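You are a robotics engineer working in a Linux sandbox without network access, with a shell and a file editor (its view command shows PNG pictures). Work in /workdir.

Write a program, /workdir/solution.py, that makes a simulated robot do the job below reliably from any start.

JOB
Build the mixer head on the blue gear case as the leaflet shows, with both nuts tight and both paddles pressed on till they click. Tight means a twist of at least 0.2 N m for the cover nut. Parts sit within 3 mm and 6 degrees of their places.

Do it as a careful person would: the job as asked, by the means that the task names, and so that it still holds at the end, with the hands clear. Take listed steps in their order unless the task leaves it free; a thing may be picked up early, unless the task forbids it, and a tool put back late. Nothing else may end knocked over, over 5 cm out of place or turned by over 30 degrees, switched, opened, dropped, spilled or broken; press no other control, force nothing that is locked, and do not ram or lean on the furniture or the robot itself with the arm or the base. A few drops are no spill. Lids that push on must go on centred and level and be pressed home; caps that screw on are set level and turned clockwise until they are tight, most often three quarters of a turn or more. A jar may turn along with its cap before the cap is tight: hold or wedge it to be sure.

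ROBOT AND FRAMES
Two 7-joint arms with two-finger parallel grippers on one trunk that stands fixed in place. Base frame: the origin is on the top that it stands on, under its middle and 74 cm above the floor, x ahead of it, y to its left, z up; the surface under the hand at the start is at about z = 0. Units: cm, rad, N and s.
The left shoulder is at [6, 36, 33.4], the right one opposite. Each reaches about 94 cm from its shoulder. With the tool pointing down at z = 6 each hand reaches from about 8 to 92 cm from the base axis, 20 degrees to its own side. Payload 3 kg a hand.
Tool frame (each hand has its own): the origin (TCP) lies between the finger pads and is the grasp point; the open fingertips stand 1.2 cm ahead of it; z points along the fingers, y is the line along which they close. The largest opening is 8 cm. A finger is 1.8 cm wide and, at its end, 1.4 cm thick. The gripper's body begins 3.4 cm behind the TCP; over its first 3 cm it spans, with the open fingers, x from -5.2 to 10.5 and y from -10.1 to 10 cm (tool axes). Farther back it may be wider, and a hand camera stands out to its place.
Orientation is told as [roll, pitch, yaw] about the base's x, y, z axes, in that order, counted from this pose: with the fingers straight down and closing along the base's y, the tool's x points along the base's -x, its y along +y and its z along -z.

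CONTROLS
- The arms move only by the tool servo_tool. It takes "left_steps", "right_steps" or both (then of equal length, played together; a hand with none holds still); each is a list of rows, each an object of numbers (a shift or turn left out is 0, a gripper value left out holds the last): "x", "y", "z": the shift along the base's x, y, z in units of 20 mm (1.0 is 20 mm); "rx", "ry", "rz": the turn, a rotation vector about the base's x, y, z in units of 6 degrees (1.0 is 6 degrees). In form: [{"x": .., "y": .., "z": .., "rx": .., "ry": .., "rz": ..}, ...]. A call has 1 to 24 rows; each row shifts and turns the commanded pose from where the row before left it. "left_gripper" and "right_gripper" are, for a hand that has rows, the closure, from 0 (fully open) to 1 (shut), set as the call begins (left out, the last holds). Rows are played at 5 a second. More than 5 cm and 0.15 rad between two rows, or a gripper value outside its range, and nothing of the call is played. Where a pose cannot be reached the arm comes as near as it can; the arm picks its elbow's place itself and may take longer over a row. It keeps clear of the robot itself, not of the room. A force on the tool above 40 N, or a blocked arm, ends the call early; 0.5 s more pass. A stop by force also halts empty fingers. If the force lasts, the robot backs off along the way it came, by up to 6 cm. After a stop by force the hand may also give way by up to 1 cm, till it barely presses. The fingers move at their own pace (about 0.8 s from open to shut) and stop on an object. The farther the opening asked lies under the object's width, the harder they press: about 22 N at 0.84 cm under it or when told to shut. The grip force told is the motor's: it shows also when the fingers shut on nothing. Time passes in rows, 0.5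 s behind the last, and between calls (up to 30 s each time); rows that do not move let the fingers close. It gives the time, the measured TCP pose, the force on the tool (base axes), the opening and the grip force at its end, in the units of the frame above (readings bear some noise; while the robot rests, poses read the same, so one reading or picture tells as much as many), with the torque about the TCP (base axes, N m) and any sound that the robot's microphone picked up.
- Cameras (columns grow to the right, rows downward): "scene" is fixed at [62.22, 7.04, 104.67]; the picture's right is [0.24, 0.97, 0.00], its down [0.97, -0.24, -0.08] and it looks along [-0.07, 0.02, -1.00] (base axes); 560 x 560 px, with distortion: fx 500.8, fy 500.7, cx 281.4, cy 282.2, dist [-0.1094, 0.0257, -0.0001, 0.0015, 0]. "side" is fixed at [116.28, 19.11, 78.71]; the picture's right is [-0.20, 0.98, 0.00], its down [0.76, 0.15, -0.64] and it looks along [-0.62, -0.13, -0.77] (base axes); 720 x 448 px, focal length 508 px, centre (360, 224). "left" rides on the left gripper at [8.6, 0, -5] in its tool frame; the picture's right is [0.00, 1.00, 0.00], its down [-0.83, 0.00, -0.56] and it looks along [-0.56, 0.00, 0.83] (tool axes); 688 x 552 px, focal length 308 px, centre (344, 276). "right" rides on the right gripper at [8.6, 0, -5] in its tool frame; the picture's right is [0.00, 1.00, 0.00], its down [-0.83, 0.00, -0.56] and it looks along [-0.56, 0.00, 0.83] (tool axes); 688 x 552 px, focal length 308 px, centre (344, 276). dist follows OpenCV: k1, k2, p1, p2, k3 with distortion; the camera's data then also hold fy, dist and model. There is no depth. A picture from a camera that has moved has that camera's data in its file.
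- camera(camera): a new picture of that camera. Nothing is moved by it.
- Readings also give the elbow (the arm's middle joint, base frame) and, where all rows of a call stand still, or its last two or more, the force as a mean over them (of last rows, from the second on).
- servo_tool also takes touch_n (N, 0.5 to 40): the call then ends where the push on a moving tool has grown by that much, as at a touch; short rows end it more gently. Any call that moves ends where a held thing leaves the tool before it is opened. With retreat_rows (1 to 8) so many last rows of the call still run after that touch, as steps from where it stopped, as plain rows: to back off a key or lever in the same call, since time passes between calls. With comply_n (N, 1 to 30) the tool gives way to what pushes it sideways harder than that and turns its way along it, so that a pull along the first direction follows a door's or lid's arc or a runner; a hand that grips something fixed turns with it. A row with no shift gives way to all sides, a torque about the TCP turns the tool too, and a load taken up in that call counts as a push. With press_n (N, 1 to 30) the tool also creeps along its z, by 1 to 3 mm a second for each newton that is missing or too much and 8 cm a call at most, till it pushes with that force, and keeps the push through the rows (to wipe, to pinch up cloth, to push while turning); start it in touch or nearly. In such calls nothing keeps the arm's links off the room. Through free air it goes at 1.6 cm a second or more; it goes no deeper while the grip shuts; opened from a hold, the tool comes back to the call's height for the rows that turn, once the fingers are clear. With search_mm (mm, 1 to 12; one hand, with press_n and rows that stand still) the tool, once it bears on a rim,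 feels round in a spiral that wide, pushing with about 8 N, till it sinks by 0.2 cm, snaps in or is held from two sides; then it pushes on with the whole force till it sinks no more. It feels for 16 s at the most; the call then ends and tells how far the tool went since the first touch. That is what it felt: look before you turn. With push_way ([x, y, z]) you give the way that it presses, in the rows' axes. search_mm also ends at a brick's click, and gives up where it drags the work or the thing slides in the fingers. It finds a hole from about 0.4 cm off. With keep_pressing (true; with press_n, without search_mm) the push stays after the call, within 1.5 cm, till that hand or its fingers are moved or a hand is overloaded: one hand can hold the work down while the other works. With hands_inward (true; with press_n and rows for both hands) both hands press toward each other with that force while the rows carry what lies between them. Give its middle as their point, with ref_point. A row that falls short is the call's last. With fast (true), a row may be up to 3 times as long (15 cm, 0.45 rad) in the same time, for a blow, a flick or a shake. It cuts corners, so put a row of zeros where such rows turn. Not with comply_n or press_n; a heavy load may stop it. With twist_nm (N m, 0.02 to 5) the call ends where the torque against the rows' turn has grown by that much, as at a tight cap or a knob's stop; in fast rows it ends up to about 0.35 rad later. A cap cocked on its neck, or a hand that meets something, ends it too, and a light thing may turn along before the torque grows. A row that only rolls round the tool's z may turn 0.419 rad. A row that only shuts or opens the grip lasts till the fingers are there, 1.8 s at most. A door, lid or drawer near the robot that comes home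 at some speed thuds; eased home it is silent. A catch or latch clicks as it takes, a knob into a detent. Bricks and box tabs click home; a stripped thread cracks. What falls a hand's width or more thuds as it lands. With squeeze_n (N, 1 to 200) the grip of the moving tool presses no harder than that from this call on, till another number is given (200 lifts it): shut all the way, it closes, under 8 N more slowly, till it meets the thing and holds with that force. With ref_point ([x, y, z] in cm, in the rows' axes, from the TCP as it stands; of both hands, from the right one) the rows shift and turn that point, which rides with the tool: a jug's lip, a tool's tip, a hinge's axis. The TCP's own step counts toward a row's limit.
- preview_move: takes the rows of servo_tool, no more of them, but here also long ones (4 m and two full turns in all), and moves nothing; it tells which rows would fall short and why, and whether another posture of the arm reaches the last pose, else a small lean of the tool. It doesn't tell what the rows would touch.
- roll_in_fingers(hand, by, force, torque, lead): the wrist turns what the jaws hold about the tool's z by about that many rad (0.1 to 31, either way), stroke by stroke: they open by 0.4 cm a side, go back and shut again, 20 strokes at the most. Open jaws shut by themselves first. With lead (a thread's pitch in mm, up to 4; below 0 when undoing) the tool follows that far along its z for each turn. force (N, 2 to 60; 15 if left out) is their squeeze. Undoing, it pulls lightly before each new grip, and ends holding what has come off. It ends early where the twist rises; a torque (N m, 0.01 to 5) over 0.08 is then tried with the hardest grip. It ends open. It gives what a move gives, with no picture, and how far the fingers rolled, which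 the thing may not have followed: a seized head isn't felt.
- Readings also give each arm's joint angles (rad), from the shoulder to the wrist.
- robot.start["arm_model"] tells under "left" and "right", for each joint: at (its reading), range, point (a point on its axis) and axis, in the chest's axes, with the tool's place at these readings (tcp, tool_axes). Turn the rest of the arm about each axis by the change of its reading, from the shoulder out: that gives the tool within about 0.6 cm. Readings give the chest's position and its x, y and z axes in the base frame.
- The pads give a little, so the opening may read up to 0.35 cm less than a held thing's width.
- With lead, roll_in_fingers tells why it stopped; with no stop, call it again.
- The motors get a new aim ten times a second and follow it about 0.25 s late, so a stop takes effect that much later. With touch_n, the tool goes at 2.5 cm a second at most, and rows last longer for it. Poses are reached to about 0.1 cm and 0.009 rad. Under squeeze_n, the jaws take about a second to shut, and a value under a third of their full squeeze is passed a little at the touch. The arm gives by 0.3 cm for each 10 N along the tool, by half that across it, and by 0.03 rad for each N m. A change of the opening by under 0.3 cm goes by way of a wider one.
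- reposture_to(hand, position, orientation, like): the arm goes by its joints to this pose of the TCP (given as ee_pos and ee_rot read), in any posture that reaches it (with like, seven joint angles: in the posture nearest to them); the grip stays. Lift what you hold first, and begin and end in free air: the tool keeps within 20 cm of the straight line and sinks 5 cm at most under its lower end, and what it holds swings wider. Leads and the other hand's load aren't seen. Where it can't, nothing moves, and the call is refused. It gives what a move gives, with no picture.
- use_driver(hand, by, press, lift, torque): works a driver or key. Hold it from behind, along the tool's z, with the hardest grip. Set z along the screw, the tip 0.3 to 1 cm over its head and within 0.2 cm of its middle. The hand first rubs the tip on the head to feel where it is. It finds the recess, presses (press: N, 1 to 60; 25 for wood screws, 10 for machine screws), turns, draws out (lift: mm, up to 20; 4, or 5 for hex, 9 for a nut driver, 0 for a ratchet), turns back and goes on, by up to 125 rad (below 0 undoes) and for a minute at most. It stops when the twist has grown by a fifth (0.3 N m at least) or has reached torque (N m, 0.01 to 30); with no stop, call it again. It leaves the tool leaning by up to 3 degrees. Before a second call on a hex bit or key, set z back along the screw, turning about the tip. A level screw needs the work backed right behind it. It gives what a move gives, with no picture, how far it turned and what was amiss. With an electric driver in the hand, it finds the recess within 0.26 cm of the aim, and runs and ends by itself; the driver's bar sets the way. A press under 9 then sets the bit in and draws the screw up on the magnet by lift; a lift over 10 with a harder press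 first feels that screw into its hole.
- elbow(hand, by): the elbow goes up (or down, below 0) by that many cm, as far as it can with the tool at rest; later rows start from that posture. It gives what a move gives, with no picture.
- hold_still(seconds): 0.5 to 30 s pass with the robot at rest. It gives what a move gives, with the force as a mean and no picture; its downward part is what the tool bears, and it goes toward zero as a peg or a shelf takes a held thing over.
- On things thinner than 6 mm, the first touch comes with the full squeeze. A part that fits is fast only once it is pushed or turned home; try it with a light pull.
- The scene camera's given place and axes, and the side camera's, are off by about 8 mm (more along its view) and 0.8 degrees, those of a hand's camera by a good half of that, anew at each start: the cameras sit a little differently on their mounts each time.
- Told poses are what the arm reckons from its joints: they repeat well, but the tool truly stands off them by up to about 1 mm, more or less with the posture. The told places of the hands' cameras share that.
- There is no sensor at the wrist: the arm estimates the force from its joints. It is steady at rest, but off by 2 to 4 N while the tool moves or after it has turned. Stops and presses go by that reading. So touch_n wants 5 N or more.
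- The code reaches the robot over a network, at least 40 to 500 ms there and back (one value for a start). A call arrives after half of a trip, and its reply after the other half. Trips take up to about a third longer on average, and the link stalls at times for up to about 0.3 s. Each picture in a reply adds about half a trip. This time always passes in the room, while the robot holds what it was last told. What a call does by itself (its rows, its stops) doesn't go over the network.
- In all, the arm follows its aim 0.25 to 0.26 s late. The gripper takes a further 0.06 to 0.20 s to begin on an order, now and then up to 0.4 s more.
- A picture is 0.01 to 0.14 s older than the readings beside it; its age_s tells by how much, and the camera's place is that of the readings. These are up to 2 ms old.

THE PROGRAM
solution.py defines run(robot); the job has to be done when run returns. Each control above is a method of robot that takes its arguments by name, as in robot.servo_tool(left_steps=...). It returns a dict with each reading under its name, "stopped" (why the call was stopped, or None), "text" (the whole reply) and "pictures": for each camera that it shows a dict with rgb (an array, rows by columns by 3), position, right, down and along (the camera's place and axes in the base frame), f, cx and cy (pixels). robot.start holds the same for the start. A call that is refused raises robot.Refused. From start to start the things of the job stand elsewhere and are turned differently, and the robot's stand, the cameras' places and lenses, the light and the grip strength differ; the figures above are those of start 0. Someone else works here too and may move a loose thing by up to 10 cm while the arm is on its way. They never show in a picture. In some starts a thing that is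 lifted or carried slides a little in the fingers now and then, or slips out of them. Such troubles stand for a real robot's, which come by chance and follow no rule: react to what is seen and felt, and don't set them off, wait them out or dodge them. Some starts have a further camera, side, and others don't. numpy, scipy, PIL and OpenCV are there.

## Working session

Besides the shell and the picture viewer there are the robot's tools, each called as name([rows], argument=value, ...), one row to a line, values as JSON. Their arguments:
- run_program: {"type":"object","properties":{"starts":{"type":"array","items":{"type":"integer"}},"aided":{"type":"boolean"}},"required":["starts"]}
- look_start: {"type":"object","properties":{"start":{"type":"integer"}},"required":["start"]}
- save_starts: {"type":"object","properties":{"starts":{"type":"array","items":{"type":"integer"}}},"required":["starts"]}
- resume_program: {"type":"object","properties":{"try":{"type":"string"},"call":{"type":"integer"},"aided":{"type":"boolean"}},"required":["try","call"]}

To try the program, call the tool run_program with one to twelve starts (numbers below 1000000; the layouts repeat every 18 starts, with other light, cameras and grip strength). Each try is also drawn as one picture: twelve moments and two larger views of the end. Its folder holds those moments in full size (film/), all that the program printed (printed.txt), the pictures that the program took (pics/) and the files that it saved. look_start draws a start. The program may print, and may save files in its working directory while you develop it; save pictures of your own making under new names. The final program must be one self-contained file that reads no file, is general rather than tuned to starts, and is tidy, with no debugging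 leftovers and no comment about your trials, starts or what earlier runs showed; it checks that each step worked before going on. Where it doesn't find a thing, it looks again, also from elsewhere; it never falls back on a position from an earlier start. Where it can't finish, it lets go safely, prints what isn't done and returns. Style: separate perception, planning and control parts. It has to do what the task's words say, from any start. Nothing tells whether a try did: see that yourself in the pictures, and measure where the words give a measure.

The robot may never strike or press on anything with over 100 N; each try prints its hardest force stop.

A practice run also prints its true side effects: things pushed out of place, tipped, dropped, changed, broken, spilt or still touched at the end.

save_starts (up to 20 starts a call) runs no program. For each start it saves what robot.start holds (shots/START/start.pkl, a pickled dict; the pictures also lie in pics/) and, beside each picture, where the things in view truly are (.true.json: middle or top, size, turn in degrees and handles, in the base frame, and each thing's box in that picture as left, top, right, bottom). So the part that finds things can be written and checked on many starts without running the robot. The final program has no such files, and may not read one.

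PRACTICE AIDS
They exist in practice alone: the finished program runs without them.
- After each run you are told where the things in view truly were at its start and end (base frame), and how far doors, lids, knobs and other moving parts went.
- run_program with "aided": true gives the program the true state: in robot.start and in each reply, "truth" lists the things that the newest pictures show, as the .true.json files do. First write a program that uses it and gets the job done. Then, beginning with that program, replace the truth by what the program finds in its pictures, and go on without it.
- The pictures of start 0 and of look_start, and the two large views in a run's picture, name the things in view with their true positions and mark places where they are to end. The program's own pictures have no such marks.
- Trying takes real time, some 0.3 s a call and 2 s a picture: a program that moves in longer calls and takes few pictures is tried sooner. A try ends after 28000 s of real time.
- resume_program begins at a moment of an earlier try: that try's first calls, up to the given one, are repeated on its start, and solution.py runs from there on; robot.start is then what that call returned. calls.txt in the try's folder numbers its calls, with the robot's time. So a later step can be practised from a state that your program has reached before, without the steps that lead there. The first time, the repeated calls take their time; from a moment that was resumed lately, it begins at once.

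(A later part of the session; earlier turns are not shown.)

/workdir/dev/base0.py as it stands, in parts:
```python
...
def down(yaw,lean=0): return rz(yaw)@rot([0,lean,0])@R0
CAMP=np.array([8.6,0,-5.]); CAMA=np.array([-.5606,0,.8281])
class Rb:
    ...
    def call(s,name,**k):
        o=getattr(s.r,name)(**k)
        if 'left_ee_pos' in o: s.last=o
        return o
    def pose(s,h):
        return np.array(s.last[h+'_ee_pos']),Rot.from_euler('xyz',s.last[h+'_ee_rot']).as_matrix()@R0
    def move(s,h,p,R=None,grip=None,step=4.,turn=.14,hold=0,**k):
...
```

View /workdir/v/a.png

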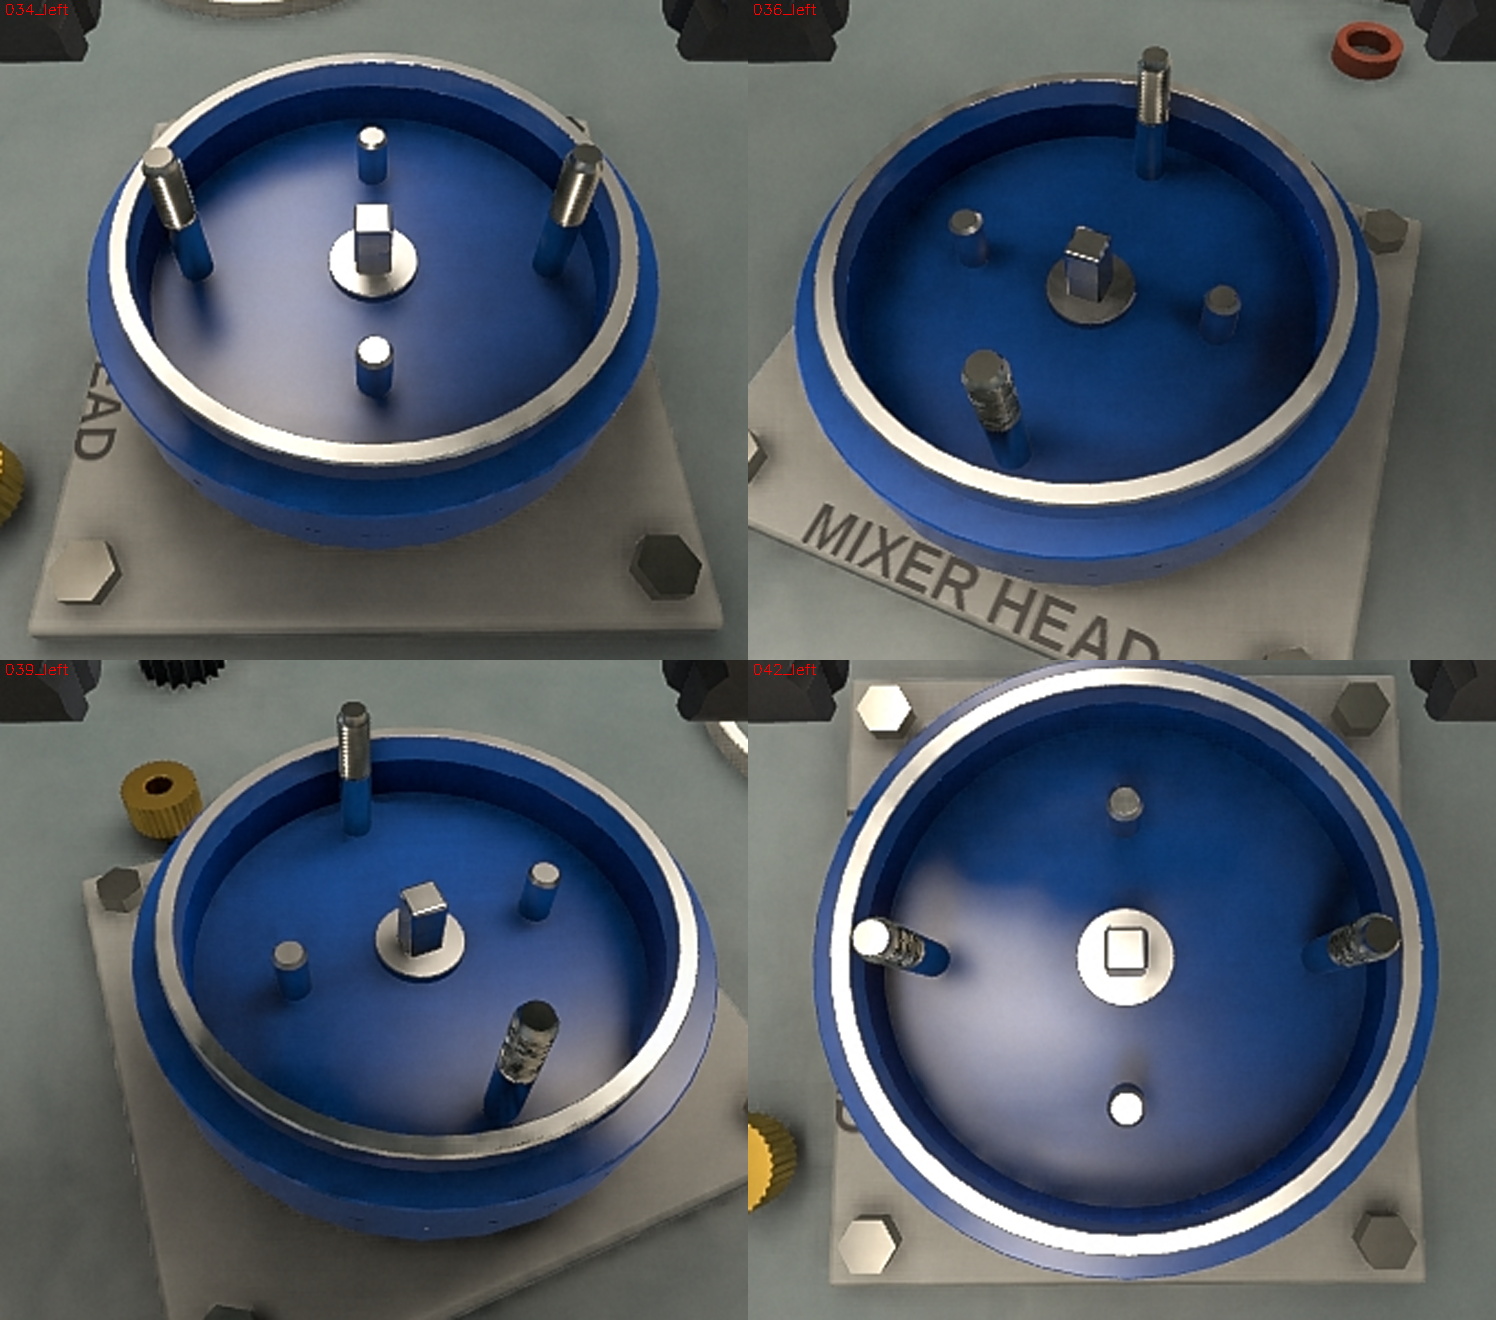

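View /workdir/v/b.png

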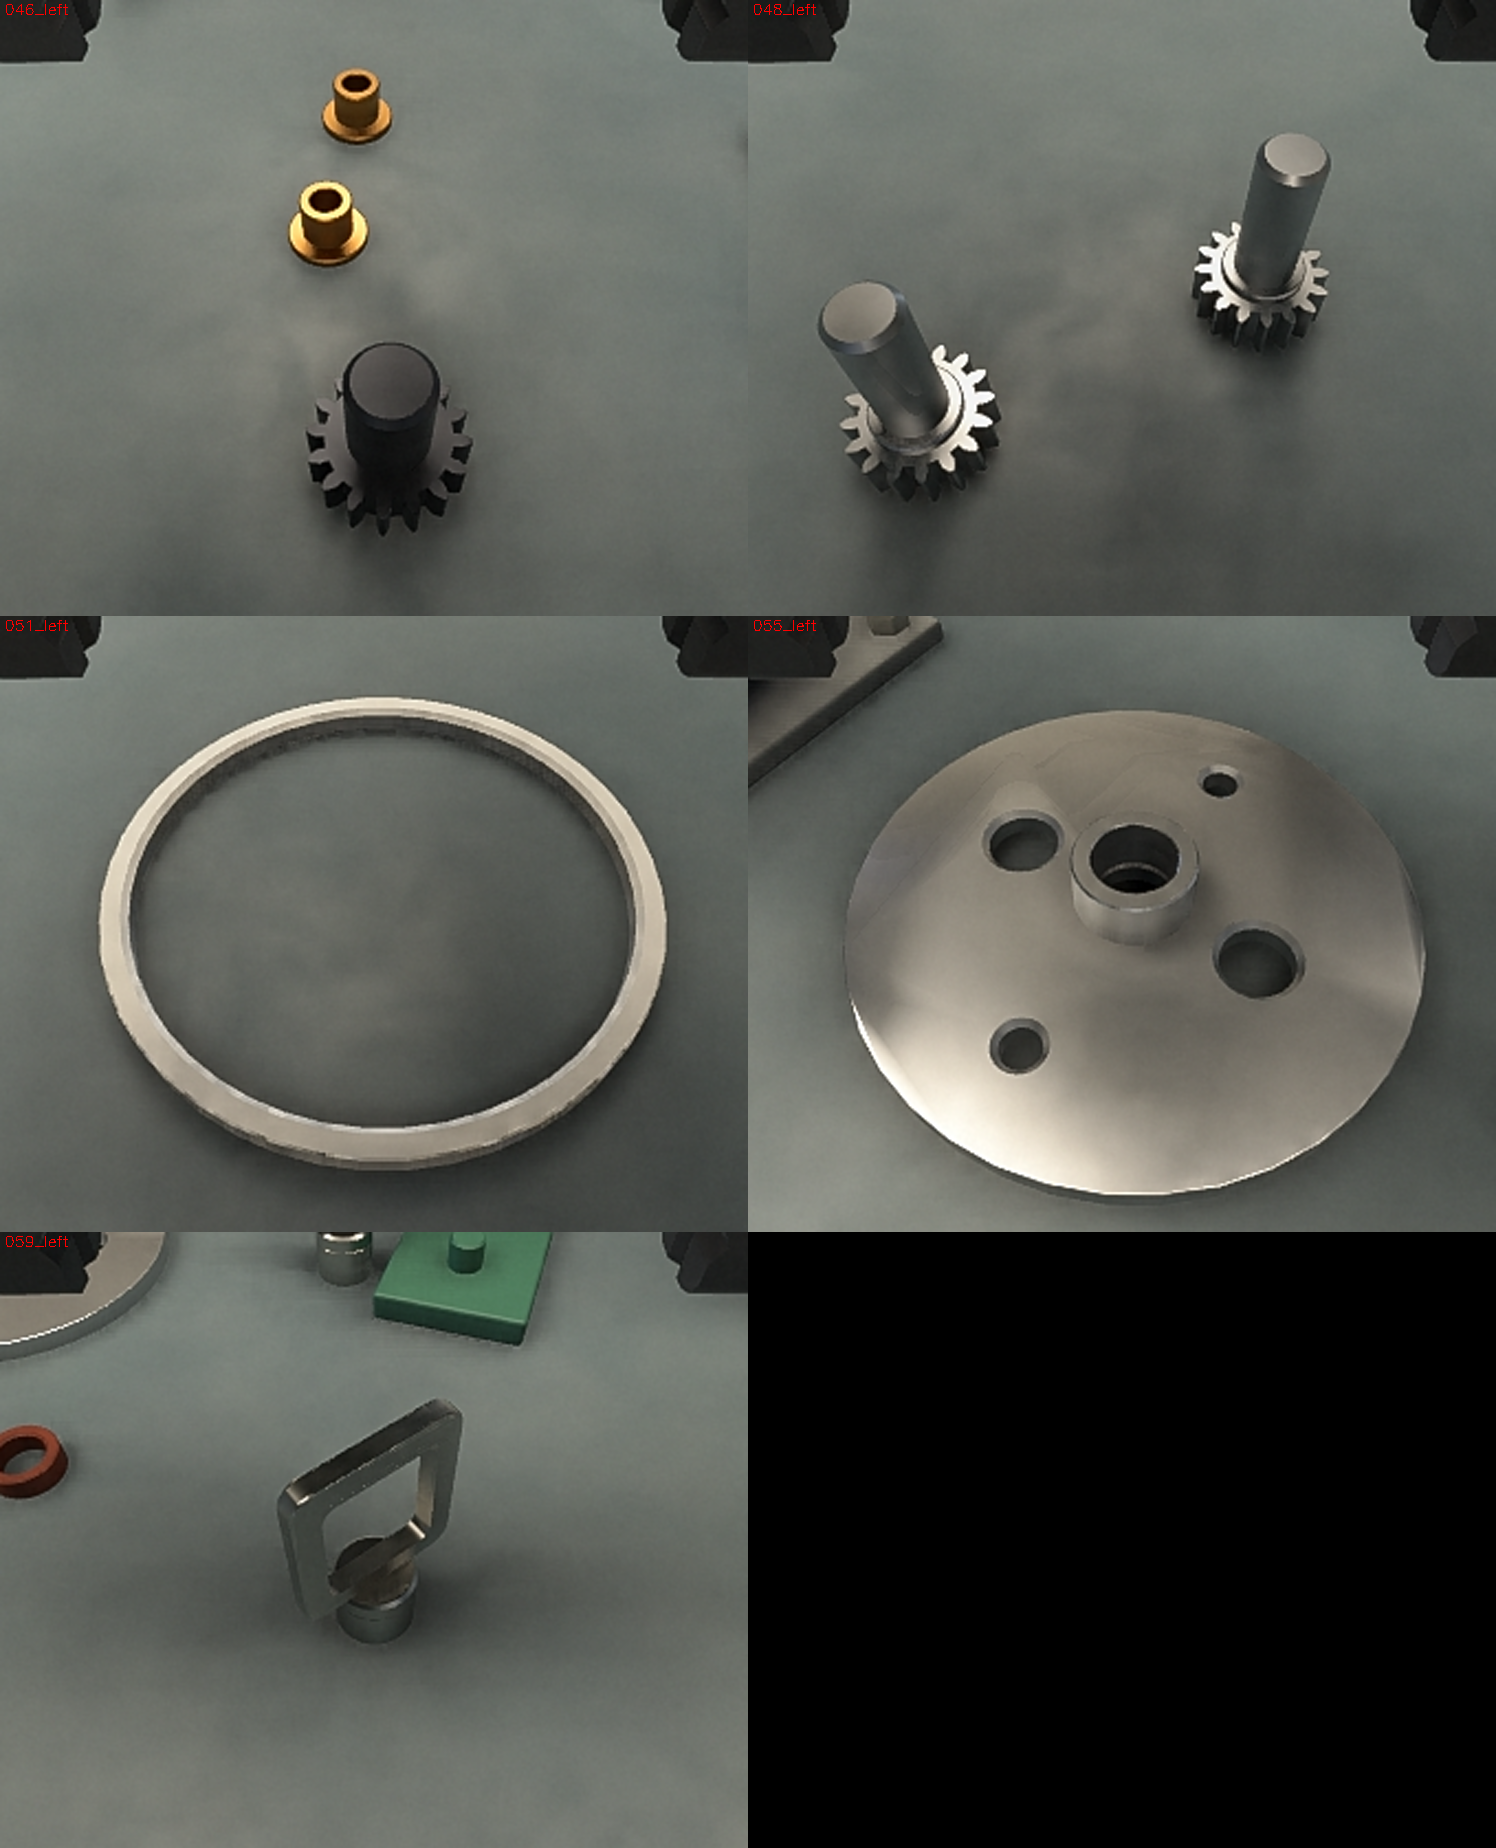

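```bash
cd /workdir/dev; cat > e2.py <<'E'
def run(robot):
    b=Rb(robot); D=[]
    t0=time.time()
    def snap(tag,h='left'):
        o=b.call('hold_still',seconds=.5)
        p=robot.camera(camera=h)['pictures'][h]
        D.append((tag,h,p,{k:v for k,v in b.last.items() if k not in('pictures','truth','text')}))
    def look(tag,t,dist,yaw,lean=0,h='left'):
        R=down(yaw,lean); p=np.asarray(t,float)-dist*(R@CAMA)-R@CAMP
        o=b.move(h,p,R); e=b.pose(h)[0]-p; w=Rot.from_matrix(b.pose(h)[1]@R.T).as_rotvec()
        snap(tag,h); e2=b.pose(h)[0]-p; w2=Rot.from_matrix(b.pose(h)[1]@R.T).as_rotvec()
        print(tag,e.round(2),w.round(4),e2.round(2),w2.round(4),b.last[h+'_joint angles'],b.last[h+'_contact_force'])
    b.move('right',[40,-45,45])
    b.move('left',[58,0,25])
    for yaw in (1.2,.3,-.6,-1.5,-2.4,-3.3,-4.1): look('case',[58,-2,3],15,yaw)
    for yaw in (-3.5,-2,-.5): look('case',[58,-2,3],22,yaw,.3)
    look('case',[58,-2,3],19,-1.0,-.55)
    b.move('left',[58,10,22],down(0))
    for yaw in (1.2,-.3,-1.8,-3.3): look('bush',[61,17.6,1],13,yaw)
    for yaw in (-3.3,-1.8,-.3,1.2): look('nut',[54.1,9,1],14.5,yaw)
    b.move('left',[70,20,22],down(0))
    for yaw in (1.2,-.3,-1.8,-3.3): look('planet',[77.1,25.8,1.5],15,yaw)
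    b.move('left',[70,20,22],down(-1.5))
    for yaw in (-3,-1,1): look('ring',[77,5,0],14,yaw)
    b.move('left',[60,10,22],down(0))
    for yaw in (.7,-.8,-2.3,-3.8): look('cover',[39.8,-3.3,1],15,yaw)
    for yaw in (-3.8,-2.3,-.8,.7): look('seal',[36,8.5,.5],14,yaw)
    b.move('left',[30,10,22],down(0))
    for yaw in (.7,-.3,-1.3,-2.3,-3.3,-4.2): look('paddle',[24.5,13.8,2.5],16,yaw)
    b.move('left',[30,5,25],down(-3.14))
    look('post',[0,0,5],28,-3.14,-.3)
    look('post',[0,0,10],28,-2.5,-.5)
    b.move('left',[30,15,25],down(-1.57))
    look('post',[0,0,10],24,-2.1,-.3)
    b.move('left',[40,15,25],down(-1.57))
    b.move('left',[50,18,25],down(0))
    for g in (.25,.5,.75,.9,1):
        b.move('left',[45,22,14],down(0),grip=g,hold=4); snap('finger')
    b.move('left',[45,10,45],down(0),grip=.6)
    b.move('right',[40,-25,45],down(.8))
    look('hand',[45,10,47],24,1.0,-.9,'right')
    for yaw in (-.57,-2.14,-3.7):
        b.move('left',[45,10,45],down(yaw)); snap('hand','right')
    snap('scene','scene')
    pickle.dump(D,open('data.pkl','wb'))
    print('real',time.time()-t0)
E
cat base0.py e2.py > ../solution.py
```

```text
(no output)
```

run_program(starts=[0], aided=true)

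```text
start 0: the program ran to its end; ended at 223 s after 171 calls; force stops 0; side effects: none; picture: runs/003_start0/film.png
truly, at the start (base frame, cm): sun gear middle [56.6, 16.8, 1.8], turned 18.0 degrees; bronze bush middle [63.0, 18.4, 0.8], turned -138.0 degrees; planet gear middle [77.1, 25.8, 2.8], turned -145.0 degrees; shaft seal middle [36.0, 8.5, 0.5], turned -81.0 degrees; bronze bush middle [67.7, 17.6, 0.8], turned 46.0 degrees; planet gear middle [81.1, 17.3, 2.8], turned 110.0 degrees; shaft seal middle [54.0, -17.9, 0.5], turned -88.0 degrees; sealing ring middle [80.6, 3.0, 0.4], turned -19.0 degrees; gear cover middle [39.8, -3.3, 1.1], turned 180.0 degrees; cover nut middle [54.1, 7.6, 0.9], turned -131.0 degrees; mixing paddle middle [24.5, 13.8, 3.6], turned -143.0 degrees; cover nut middle [31.4, -17.6, 0.9], turned 167.0 degrees; mixing paddle middle [25.6, -2.3, 3.6], turned -2.0 degrees; leaflet middle [63.6, -31.6, 13.3], turned 180.0 degrees
truly, at the end (base frame, cm): sun gear middle [56.6, 16.8, 1.8], turned 18.0 degrees; bronze bush middle [63.0, 18.4, 0.8], turned -138.0 degrees; planet gear middle [77.1, 25.8, 2.8], turned -145.0 degrees; shaft seal middle [36.0, 8.5, 0.5], turned -81.0 degrees; bronze bush middle [67.7, 17.6, 0.8], turned 46.0 degrees; planet gear middle [81.1, 17.3, 2.8], turned 110.0 degrees; shaft seal middle [54.0, -17.9, 0.5], turned -88.0 degrees; sealing ring middle [80.6, 3.0, 0.4], turned -19.0 degrees; gear cover middle [39.8, -3.3, 1.1], turned 180.0 degrees; cover nut middle [54.1, 7.6, 0.9], turned -131.0 degrees; mixing paddle middle [24.5, 13.8, 3.6], turned -143.0 degrees; cover nut middle [31.4, -17.6, 0.9], turned 167.0 degrees; mixing paddle middle [25.6, -2.3, 3.6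], turned -2.0 degrees
 [0.05 0.02 0.03] [ 0.0009 -0.007   0.0008] [ 0.04  0.05 -0.  ] [ 0.0021 -0.0054  0.0058] [-0.309, 0.831, 1.127, 2.246, -1.122, 0.841, -2.204] [-2.0, 0.1, -6.4]
seal [-0.02  0.03 -0.  ] [ 0.0004 -0.0028 -0.0012] [-0.04  0.01 -0.03] [ 0.0044 -0.0009 -0.0012] [-0.672, 0.674, 1.203, 2.602, -1.225, 0.67, -2.218] [-1.3, 0.7, -5.2]
seal [ 0.03  0.02 -0.  ] [ 0.001  -0.0049  0.002 ] [ 0.01 -0.02 -0.05] [-0.0004 -0.005  -0.004 ] [-0.475, 0.483, 1.049, 2.608, -1.023, 0.494, -0.82] [-2.4, 0.9, -3.6]
seal [-0.06  0.04 -0.06] [-0.0014  0.0014  0.001 ] [ 0.01 -0.01 -0.08] [-0.0014  0.0014  0.003 ] [-0.208, 0.34, 0.81, 2.621, -0.724, 0.37, 0.464] [-1.0, -0.1, -3.8]
seal [-0.08 -0.05  0.05] [0.0051 0.0017 0.004 ] [-0.09 -0.07  0.05] [0.0051 0.0017 0.    ] [0.087, 0.237, 0.548, 2.669, -0.44, 0.3, 1.745] [0.0, 0.3, 0.3]
paddle [ 0.01 -0.04  0.02] [0.    0.    0.005] [ 0.03 -0.06  0.05] [ 0.0002  0.0028 -0.    ] [0.175, -0.29, 0.939, 3.028, 0.696, 0.368, 1.129] [1.0, 1.3, 1.6]
paddle [ 0.05  0.02 -0.06] [ 0.0019 -0.0006 -0.002 ] [ 0.04  0.01 -0.06] [ 0.0013 -0.0025  0.001 ] [0.117, -0.312, 1.016, 3.032, 0.77, 0.382, 0.079] [-0.7, 1.0, -0.4]
paddle [ 0.02 -0.03 -0.03] [-0.0025  0.0014 -0.008 ] [ 0.02 -0.02 -0.03] [-0.0025  0.0014 -0.002 ] [0.117, -0.314, 1.002, 3.032, 0.773, 0.384, -0.942] [-0.9, -0.3, -3.9]
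paddle [-0.04  0.02 -0.04] [ 0.0027  0.003  -0.004 ] [-0.03  0.03 -0.04] [ 0.002   0.0022 -0.    ] [0.161, -0.286, 0.927, 3.033, 0.688, 0.363, -1.888] [-1.5, 3.1, -5.9]
paddle [-0.   -0.01  0.  ] [ 0.0017 -0.0023  0.0008] [ 0.01 -0.02  0.02] [ 0.0017 -0.0023  0.0048] [0.246, -0.255, 0.812, 3.033, 0.579, 0.337, -2.806] [-0.7, 1.6, -4.9]
paddle [ 0.13 -0.17 -0.02] [-0.0008  0.0076 -0.0012] [ 0.12 -0.15 -0.03] [-0.0018  0.0093  0.0008] [0.314, -0.23, 0.723, 3.028, 0.51, 0.332, -3.663] [-1.6, 1.1, -5.5]
post [ 0.01 -0.03 -0.03] [-0.0019 -0.003   0.0006] [ 0.05 -0.02 -0.02] [-0.0029 -0.      0.0009] [0.37, -0.466, 0.953, 2.704, 0.812, 1.007, -2.438] [-2.1, 2.6, -5.4]
post [-0.05  0.    0.07] [-0.005   0.0038 -0.    ] [-0.01 -0.02  0.06] [-0.001   0.0043 -0.004 ] [0.351, -1.061, 0.801, 3.032, 1.206, 1.414, -2.196] [-2.9, -0.6, -5.4]
post [5.5  1.37 0.51] [ 0.0694 -0.0202  0.1123] [5.51 1.34 0.51] [ 0.0676 -0.0193  0.1123] [0.312, -1.724, 1.1, 3.033, 1.353, 1.782, -1.527] [-1.0, 1.7, -5.6]
hand [ 0.03  0.   -0.02] [ 0.0007  0.001  -0.0034] [ 0.03 -0.01 -0.01] [ 0.0007  0.001  -0.0034] [0.698, -0.726, 0.117, 2.583, 0.527, 0.433, -0.557] [-2.0, -0.1, -1.0]
real 205.1123468875885
```

```bash
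cd /workdir/runs; ls . 003*; cat 003*/printed.txt
```

```text
.:
002_start0
003_start0

003_start0:
calls.txt
data.pkl
film
film.png
pics
printed.txt
solution.py
case [-0.06  0.07  0.04] [ 0.0037 -0.0014  0.001 ] [-0.06  0.1   0.05] [ 0.0028 -0.0011 -0.003 ] [0.604, 0.586, 0.024, 1.852, -0.026, 0.703, 1.843] [0.4, -0.5, 1.6]
case [-0.03 -0.12  0.01] [-0.0044  0.0007 -0.001 ] [-0.02 -0.1   0.02] [-0.0035  0.001   0.002 ] [0.452, 0.604, 0.188, 1.84, -0.161, 0.71, 1.033] [-0.3, 0.6, -0.4]
case [ 0.04  0.08 -0.01] [-0.002  -0.0011 -0.002 ] [0.04 0.06 0.01] [-0.0028 -0.0005  0.001 ] [0.305, 0.63, 0.347, 1.833, -0.304, 0.73, 0.222] [-0.6, 0.6, -2.6]
case [-0.1  -0.01 -0.05] [ 0.0003 -0.004  -0.005 ] [-0.09 -0.01 -0.05] [-0.0018 -0.0031 -0.001 ] [0.148, 0.675, 0.527, 1.827, -0.475, 0.764, -0.572] [-1.3, -1.3, -3.5]
case [ 0.02 -0.03  0.06] [ 0.0042 -0.0016 -0.003 ] [ 0.02 -0.03  0.05] [ 0.0035 -0.0009  0.002 ] [0.023, 0.731, 0.674, 1.815, -0.614, 0.817, -1.389] [-1.6, 1.4, -4.4]
case [-0.02  0.01 -0.01] [ 0.0026 -0.0024  0.0008] [-0.02 -0.   -0.02] [ 0.0026 -0.0024 -0.0012] [-0.087, 0.801, 0.808, 1.808, -0.75, 0.871, -2.217] [-0.9, 1.9, -4.7]
case [ 0.01  0.08 -0.  ] [ 0.0039 -0.0021 -0.0012] [ 0.01  0.08 -0.  ] [ 0.0039 -0.0021  0.0038] [-0.182, 0.881, 0.927, 1.798, -0.878, 0.937, -2.955] [-1.3, 0.2, -3.1]
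case [ 0.03 -0.01 -0.02] [-0.0071 -0.0027 -0.003 ] [ 0.02 -0.02 -0.05] [-0.0059 -0.0021 -0.0067] [-0.194, 0.597, 0.859, 2.019, -0.962, 0.592, -2.213] [-0.9, 2.0, -4.9]
case [ 0.01 -0.02 -0.09] [-0.0052  0.0055  0.0039] [ 0.   -0.07 -0.06] [-0.0056  0.0046  0.0026] [0.182, 0.625, 0.613, 1.726, -0.714, 1.103, -0.878] [-0.6, 0.3, -4.2]
case [ 0.   -0.02  0.11] [0.005  0.0052 0.0024] [0.01 0.01 0.1 ] [ 0.005   0.0052 -0.0016] [0.258, 0.717, 0.471, 1.482, -0.262, 1.323, 0.278] [-1.0, 1.0, -1.8]
case [-0.11  0.01  0.04] [-0.0019 -0.0063  0.0006] [-0.08  0.02 -0.03] [-0.0008 -0.0025  0.003 ] [-0.093, 0.52, 0.539, 2.388, -0.459, -0.166, -0.201] [-0.6, 0.9, -4.2]
bush [ 0.1   0.05 -0.06] [-0.0029 -0.0021  0.003 ] [ 0.09  0.09 -0.06] [-0.0011 -0.0028 -0.001 ] [0.168, 0.531, 0.124, 2.094, -0.126, 0.52, 1.583] [-0.1, -0.8, 1.7]
bush [-0.1  -0.02  0.03] [ 0.001  -0.0035 -0.005 ] [-0.1  -0.03  0.04] [ 0.001  -0.0035 -0.002 ] [-0.096, 0.597, 0.41, 2.039, -0.421, 0.583, 0.304] [-1.3, 1.3, -2.1]
bush [0.09 0.01 0.05] [ 0.0007  0.0029 -0.001 ] [ 0.09 -0.    0.05] [ 0.0007  0.0029 -0.001 ] [-0.367, 0.689, 0.703, 2.044, -0.719, 0.674, -0.986] [-1.4, 0.3, -3.4]
bush [-0.03  0.03  0.08] [ 0.0026 -0.0024 -0.0002] [-0.02  0.04  0.11] [ 0.0026 -0.0024 -0.0002] [-0.595, 0.796, 0.918, 2.079, -0.962, 0.77, -2.356] [-2.7, 1.1, -4.7]
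nut [-0.14 -0.02 -0.01] [-0.0036 -0.0035  0.0028] [-0.1   0.02 -0.02] [-0.0053 -0.0012  0.0008] [-0.473, 0.744, 0.962, 2.161, -0.948, 0.745, -2.164] [-2.9, 0.3, -5.8]
nut [ 0.03  0.02 -0.04] [0.    0.    0.003] [ 0.03 -0.   -0.06] [-0.0019  0.0005  0.001 ] [-0.26, 0.611, 0.75, 2.159, -0.716, 0.637, -0.798] [-1.6, 0.8, -4.9]
nut [0.08 0.03 0.08] [-0.0057  0.0018  0.003 ] [0.08 0.02 0.05] [-0.0029  0.0009 -0.    ] [0.016, 0.503, 0.468, 2.175, -0.422, 0.55, 0.497] [0.7, 0.6, -1.3]
nut [-0.01 -0.02  0.07] [-0.0029 -0.0021  0.006 ] [-0.01 -0.02  0.06] [-0.0033 -0.003   0.003 ] [0.302, 0.442, 0.188, 2.213, -0.166, 0.496, 1.82] [-0.1, 0.7, 0.6]
planet [ 0.03 -0.04 -0.03] [-0.0011  0.0026  0.008 ] [ 0.01  0.   -0.06] [-0.0002  0.0022  0.006 ] [0.059, 0.829, 0.101, 1.464, -0.098, 0.853, 1.398] [0.4, -1.2, 0.1]
planet [ 0.06 -0.    0.12] [ 0.0019 -0.0006 -0.005 ] [0.06 0.01 0.11] [ 0.0019 -0.0006 -0.002 ] [-0.145, 0.873, 0.372, 1.447, -0.368, 0.892, 0.035] [1.5, -0.5, -1.6]
planet [-0.1   0.05 -0.03] [ 0.004   0.0083 -0.001 ] [-0.09  0.03 -0.02] [0.0035 0.0064 0.004 ] [-0.321, 0.946, 0.616, 1.44, -0.613, 0.96, -1.339] [-1.9, 0.1, -4.8]
planet [-0.01  0.05 -0.02] [-0.0036  0.0026 -0.0042] [-0.01  0.05 -0.  ] [-0.0026  0.0024 -0.0002] [-0.463, 1.044, 0.826, 1.433, -0.827, 1.035, -2.752] [-1.2, 1.1, -5.7]
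ring [0.01 0.06 0.1 ] [-0.0004  0.003  -0.002 ] [0.02 0.04 0.03] [-0.0003  0.002   0.002 ] [-0.009, 1.218, 0.752, 1.065, -0.789, 1.126, -2.283] [-2.4, 1.1, -6.2]
ring [ 0.03 -0.05  0.09] [0.0023 0.0038 0.    ] [ 0.02 -0.03  0.06] [ 0.0031  0.0044 -0.003 ] [0.138, 1.203, 0.532, 0.949, -0.555, 1.117, -0.389] [-2.0, -0.3, -2.9]
ring [ 0.01  0.05 -0.04] [ 0.0034 -0.0022  0.005 ] [ 0.04  0.09 -0.01] [ 0.0025 -0.0016  0.    ] [0.253, 1.11, 0.253, 1.031, -0.269, 1.028, 1.51] [0.5, -0.4, 0.8]
cover [0.02 0.02 0.05] [-0.0058 -0.0009  0.    ] [0.03 0.02 0.05] [-0.0083  0.0021 -0.004 ] [0.365, 0.403, 0.45, 2.321, -0.367, 0.476, 1.808] [-0.4, -0.7, 1.0]
cover [ 0.1  -0.06  0.05] [-0.0008 -0.0035 -0.001 ] [ 0.1  -0.07  0.07] [-0.0001 -0.0042  0.001 ] [0.098, 0.496, 0.71, 2.286, -0.634, 0.555, 0.503] [-0.4, 1.2, -3.1]
cover [ 0.02  0.1  -0.05] [-0.0027 -0.003  -0.005 ] [ 0.01  0.09 -0.05] [-0.0035 -0.0009 -0.002 ] [-0.154, 0.648, 0.956, 2.267, -0.906, 0.675, -0.826] [-2.1, 0.1, -5.6]
cover [0.05 0.02 0.03] [ 0.0009 -0.007   0.0008] [ 0.04  0.05 -0.  ] [ 0.0021 -0.0054  0.0058] [-0.309, 0.831, 1.127, 2.246, -1.122, 0.841, -2.204] [-2.0, 0.1, -6.4]
seal [-0.02  0.03 -0.  ] [ 0.0004 -0.0028 -0.0012] [-0.04  0.01 -0.03] [ 0.0044 -0.0009 -0.0012] [-0.672, 0.674, 1.203, 2.602, -1.225, 0.67, -2.218] [-1.3, 0.7, -5.2]
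seal [ 0.03  0.02 -0.  ] [ 0.001  -0.0049  0.002 ] [ 0.01 -0.02 -0.05] [-0.0004 -0.005  -0.004 ] [-0.475, 0.483, 1.049, 2.608, -1.023, 0.494, -0.82] [-2.4, 0.9, -3.6]
seal [-0.06  0.04 -0.06] [-0.0014  0.0014  0.001 ] [ 0.01 -0.01 -0.08] [-0.0014  0.0014  0.003 ] [-0.208, 0.34, 0.81, 2.621, -0.724, 0.37, 0.464] [-1.0, -0.1, -3.8]
seal [-0.08 -0.05  0.05] [0.0051 0.0017 0.004 ] [-0.09 -0.07  0.05] [0.0051 0.0017 0.    ] [0.087, 0.237, 0.548, 2.669, -0.44, 0.3, 1.745] [0.0, 0.3, 0.3]
paddle [ 0.01 -0.04  0.02] [0.    0.    0.005] [ 0.03 -0.06  0.05] [ 0.0002  0.0028 -0.    ] [0.175, -0.29, 0.939, 3.028, 0.696, 0.368, 1.129] [1.0, 1.3, 1.6]
paddle [ 0.05  0.02 -0.06] [ 0.0019 -0.0006 -0.002 ] [ 0.04  0.01 -0.06] [ 0.0013 -0.0025  0.001 ] [0.117, -0.312, 1.016, 3.032, 0.77, 0.382, 0.079] [-0.7, 1.0, -0.4]
paddle [ 0.02 -0.03 -0.03] [-0.0025  0.0014 -0.008 ] [ 0.02 -0.02 -0.03] [-0.0025  0.0014 -0.002 ] [0.117, -0.314, 1.002, 3.032, 0.773, 0.384, -0.942] [-0.9, -0.3, -3.9]
paddle [-0.04  0.02 -0.04] [ 0.0027  0.003  -0.004 ] [-0.03  0.03 -0.04] [ 0.002   0.0022 -0.    ] [0.161, -0.286, 0.927, 3.033, 0.688, 0.363, -1.888] [-1.5, 3.1, -5.9]
paddle [-0.   -0.01  0.  ] [ 0.0017 -0.0023  0.0008] [ 0.01 -0.02  0.02] [ 0.0017 -0.0023  0.0048] [0.246, -0.255, 0.812, 3.033, 0.579, 0.337, -2.806] [-0.7, 1.6, -4.9]
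paddle [ 0.13 -0.17 -0.02] [-0.0008  0.0076 -0.0012] [ 0.12 -0.15 -0.03] [-0.0018  0.0093  0.0008] [0.314, -0.23, 0.723, 3.028, 0.51, 0.332, -3.663] [-1.6, 1.1, -5.5]
post [ 0.01 -0.03 -0.03] [-0.0019 -0.003   0.0006] [ 0.05 -0.02 -0.02] [-0.0029 -0.      0.0009] [0.37, -0.466, 0.953, 2.704, 0.812, 1.007, -2.438] [-2.1, 2.6, -5.4]
post [-0.05  0.    0.07] [-0.005   0.0038 -0.    ] [-0.01 -0.02  0.06] [-0.001   0.0043 -0.004 ] [0.351, -1.061, 0.801, 3.032, 1.206, 1.414, -2.196] [-2.9, -0.6, -5.4]
post [5.5  1.37 0.51] [ 0.0694 -0.0202  0.1123] [5.51 1.34 0.51] [ 0.0676 -0.0193  0.1123] [0.312, -1.724, 1.1, 3.033, 1.353, 1.782, -1.527] [-1.0, 1.7, -5.6]
hand [ 0.03  0.   -0.02] [ 0.0007  0.001  -0.0034] [ 0.03 -0.01 -0.01] [ 0.0007  0.001  -0.0034] [0.698, -0.726, 0.117, 2.583, 0.527, 0.433, -0.557] [-2.0, -0.1, -1.0]
real 205.1123468875885
```

```bash
cd /workdir; cat > ds.py <<'E'
import pickle,numpy as np,cv2
D=pickle.load(open('/workdir/runs/003_start0/data.pkl','rb'))
def tiles(ims,cols):
    ims=list(ims)
    h=max(i.shape[0] for i in ims); w=max(i.shape[1] for i in ims)
    ims=[cv2.copyMakeBorder(i,0,h-i.shape[0],0,w-i.shape[1],cv2.BORDER_CONSTANT) for i in ims]
    while len(ims)%cols: ims.append(ims[0]*0)
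    return np.vstack([np.hstack(ims[i:i+cols]) for i in range(0,len(ims),cols)])
E
python3 -c "
from ds import *
ims=[d[2]['rgb'][::-1,::-1,::-1] for d in D if d[0] in('hand',)][:3]+[d[2]['rgb'][::-1,::-1,::-1] for d in D if d[0] in('post',)]+[d[2]['rgb'][::-1,::-1,::-1] for d in D if d[0] in('finger',)][::2]
cv2.imwrite('v/a.png',cv2.resize(tiles(ims,3),None,fx=.8,fy=.8,interpolation=cv2.INTER_AREA))
print([d[3]['left_gripper_width'] for d in D if d[0]=='finger'])
"
```

```text
[6.0, 4.0, 2.01, 0.8, 0.0]
```

View /workdir/v/a.png

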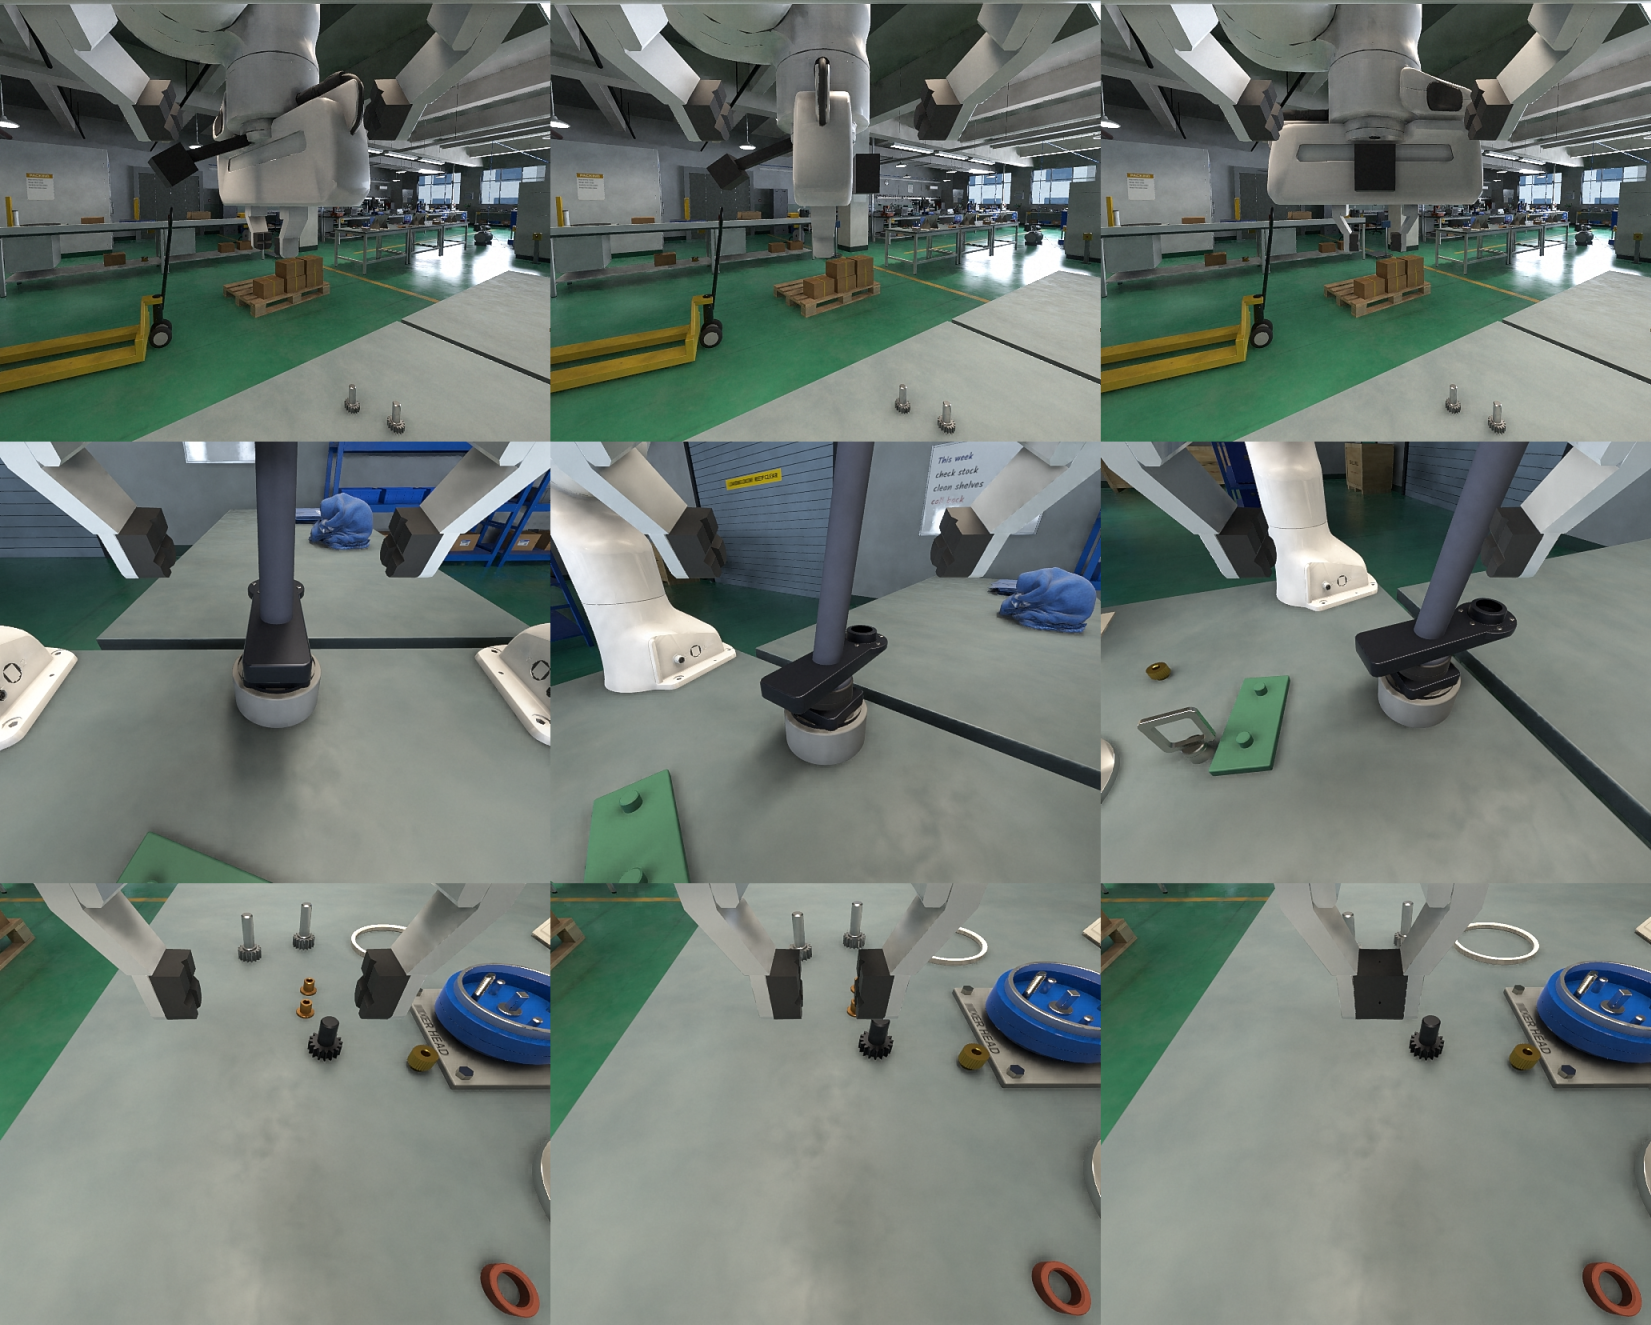

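```bash
cd /workdir; python3 -c "
from ds import *
def crop(d,w=100,h=90,s=2.7,dy=0):
    im=d[2]['rgb'][::-1,::-1,::-1][276-h+dy:276+h+dy,344-w:344+w]
    return cv2.resize(im,None,fx=s,fy=s,interpolation=cv2.INTER_CUBIC)
ims=[crop(d,80,95,3.2,-10) for d in D if d[0]=='paddle']+[crop(d,80,95,3.2) for d in D if d[0]=='planet'][:1]+[crop(d,80,95,3.2) for d in D if d[0]=='nut'][1:2]+[crop(d,80,95,3.2,-150) for d in D if d[0]=='finger'][2:3]
cv2.imwrite('v/a.png',tiles(ims,3))
"
```

```text
(no output)
```

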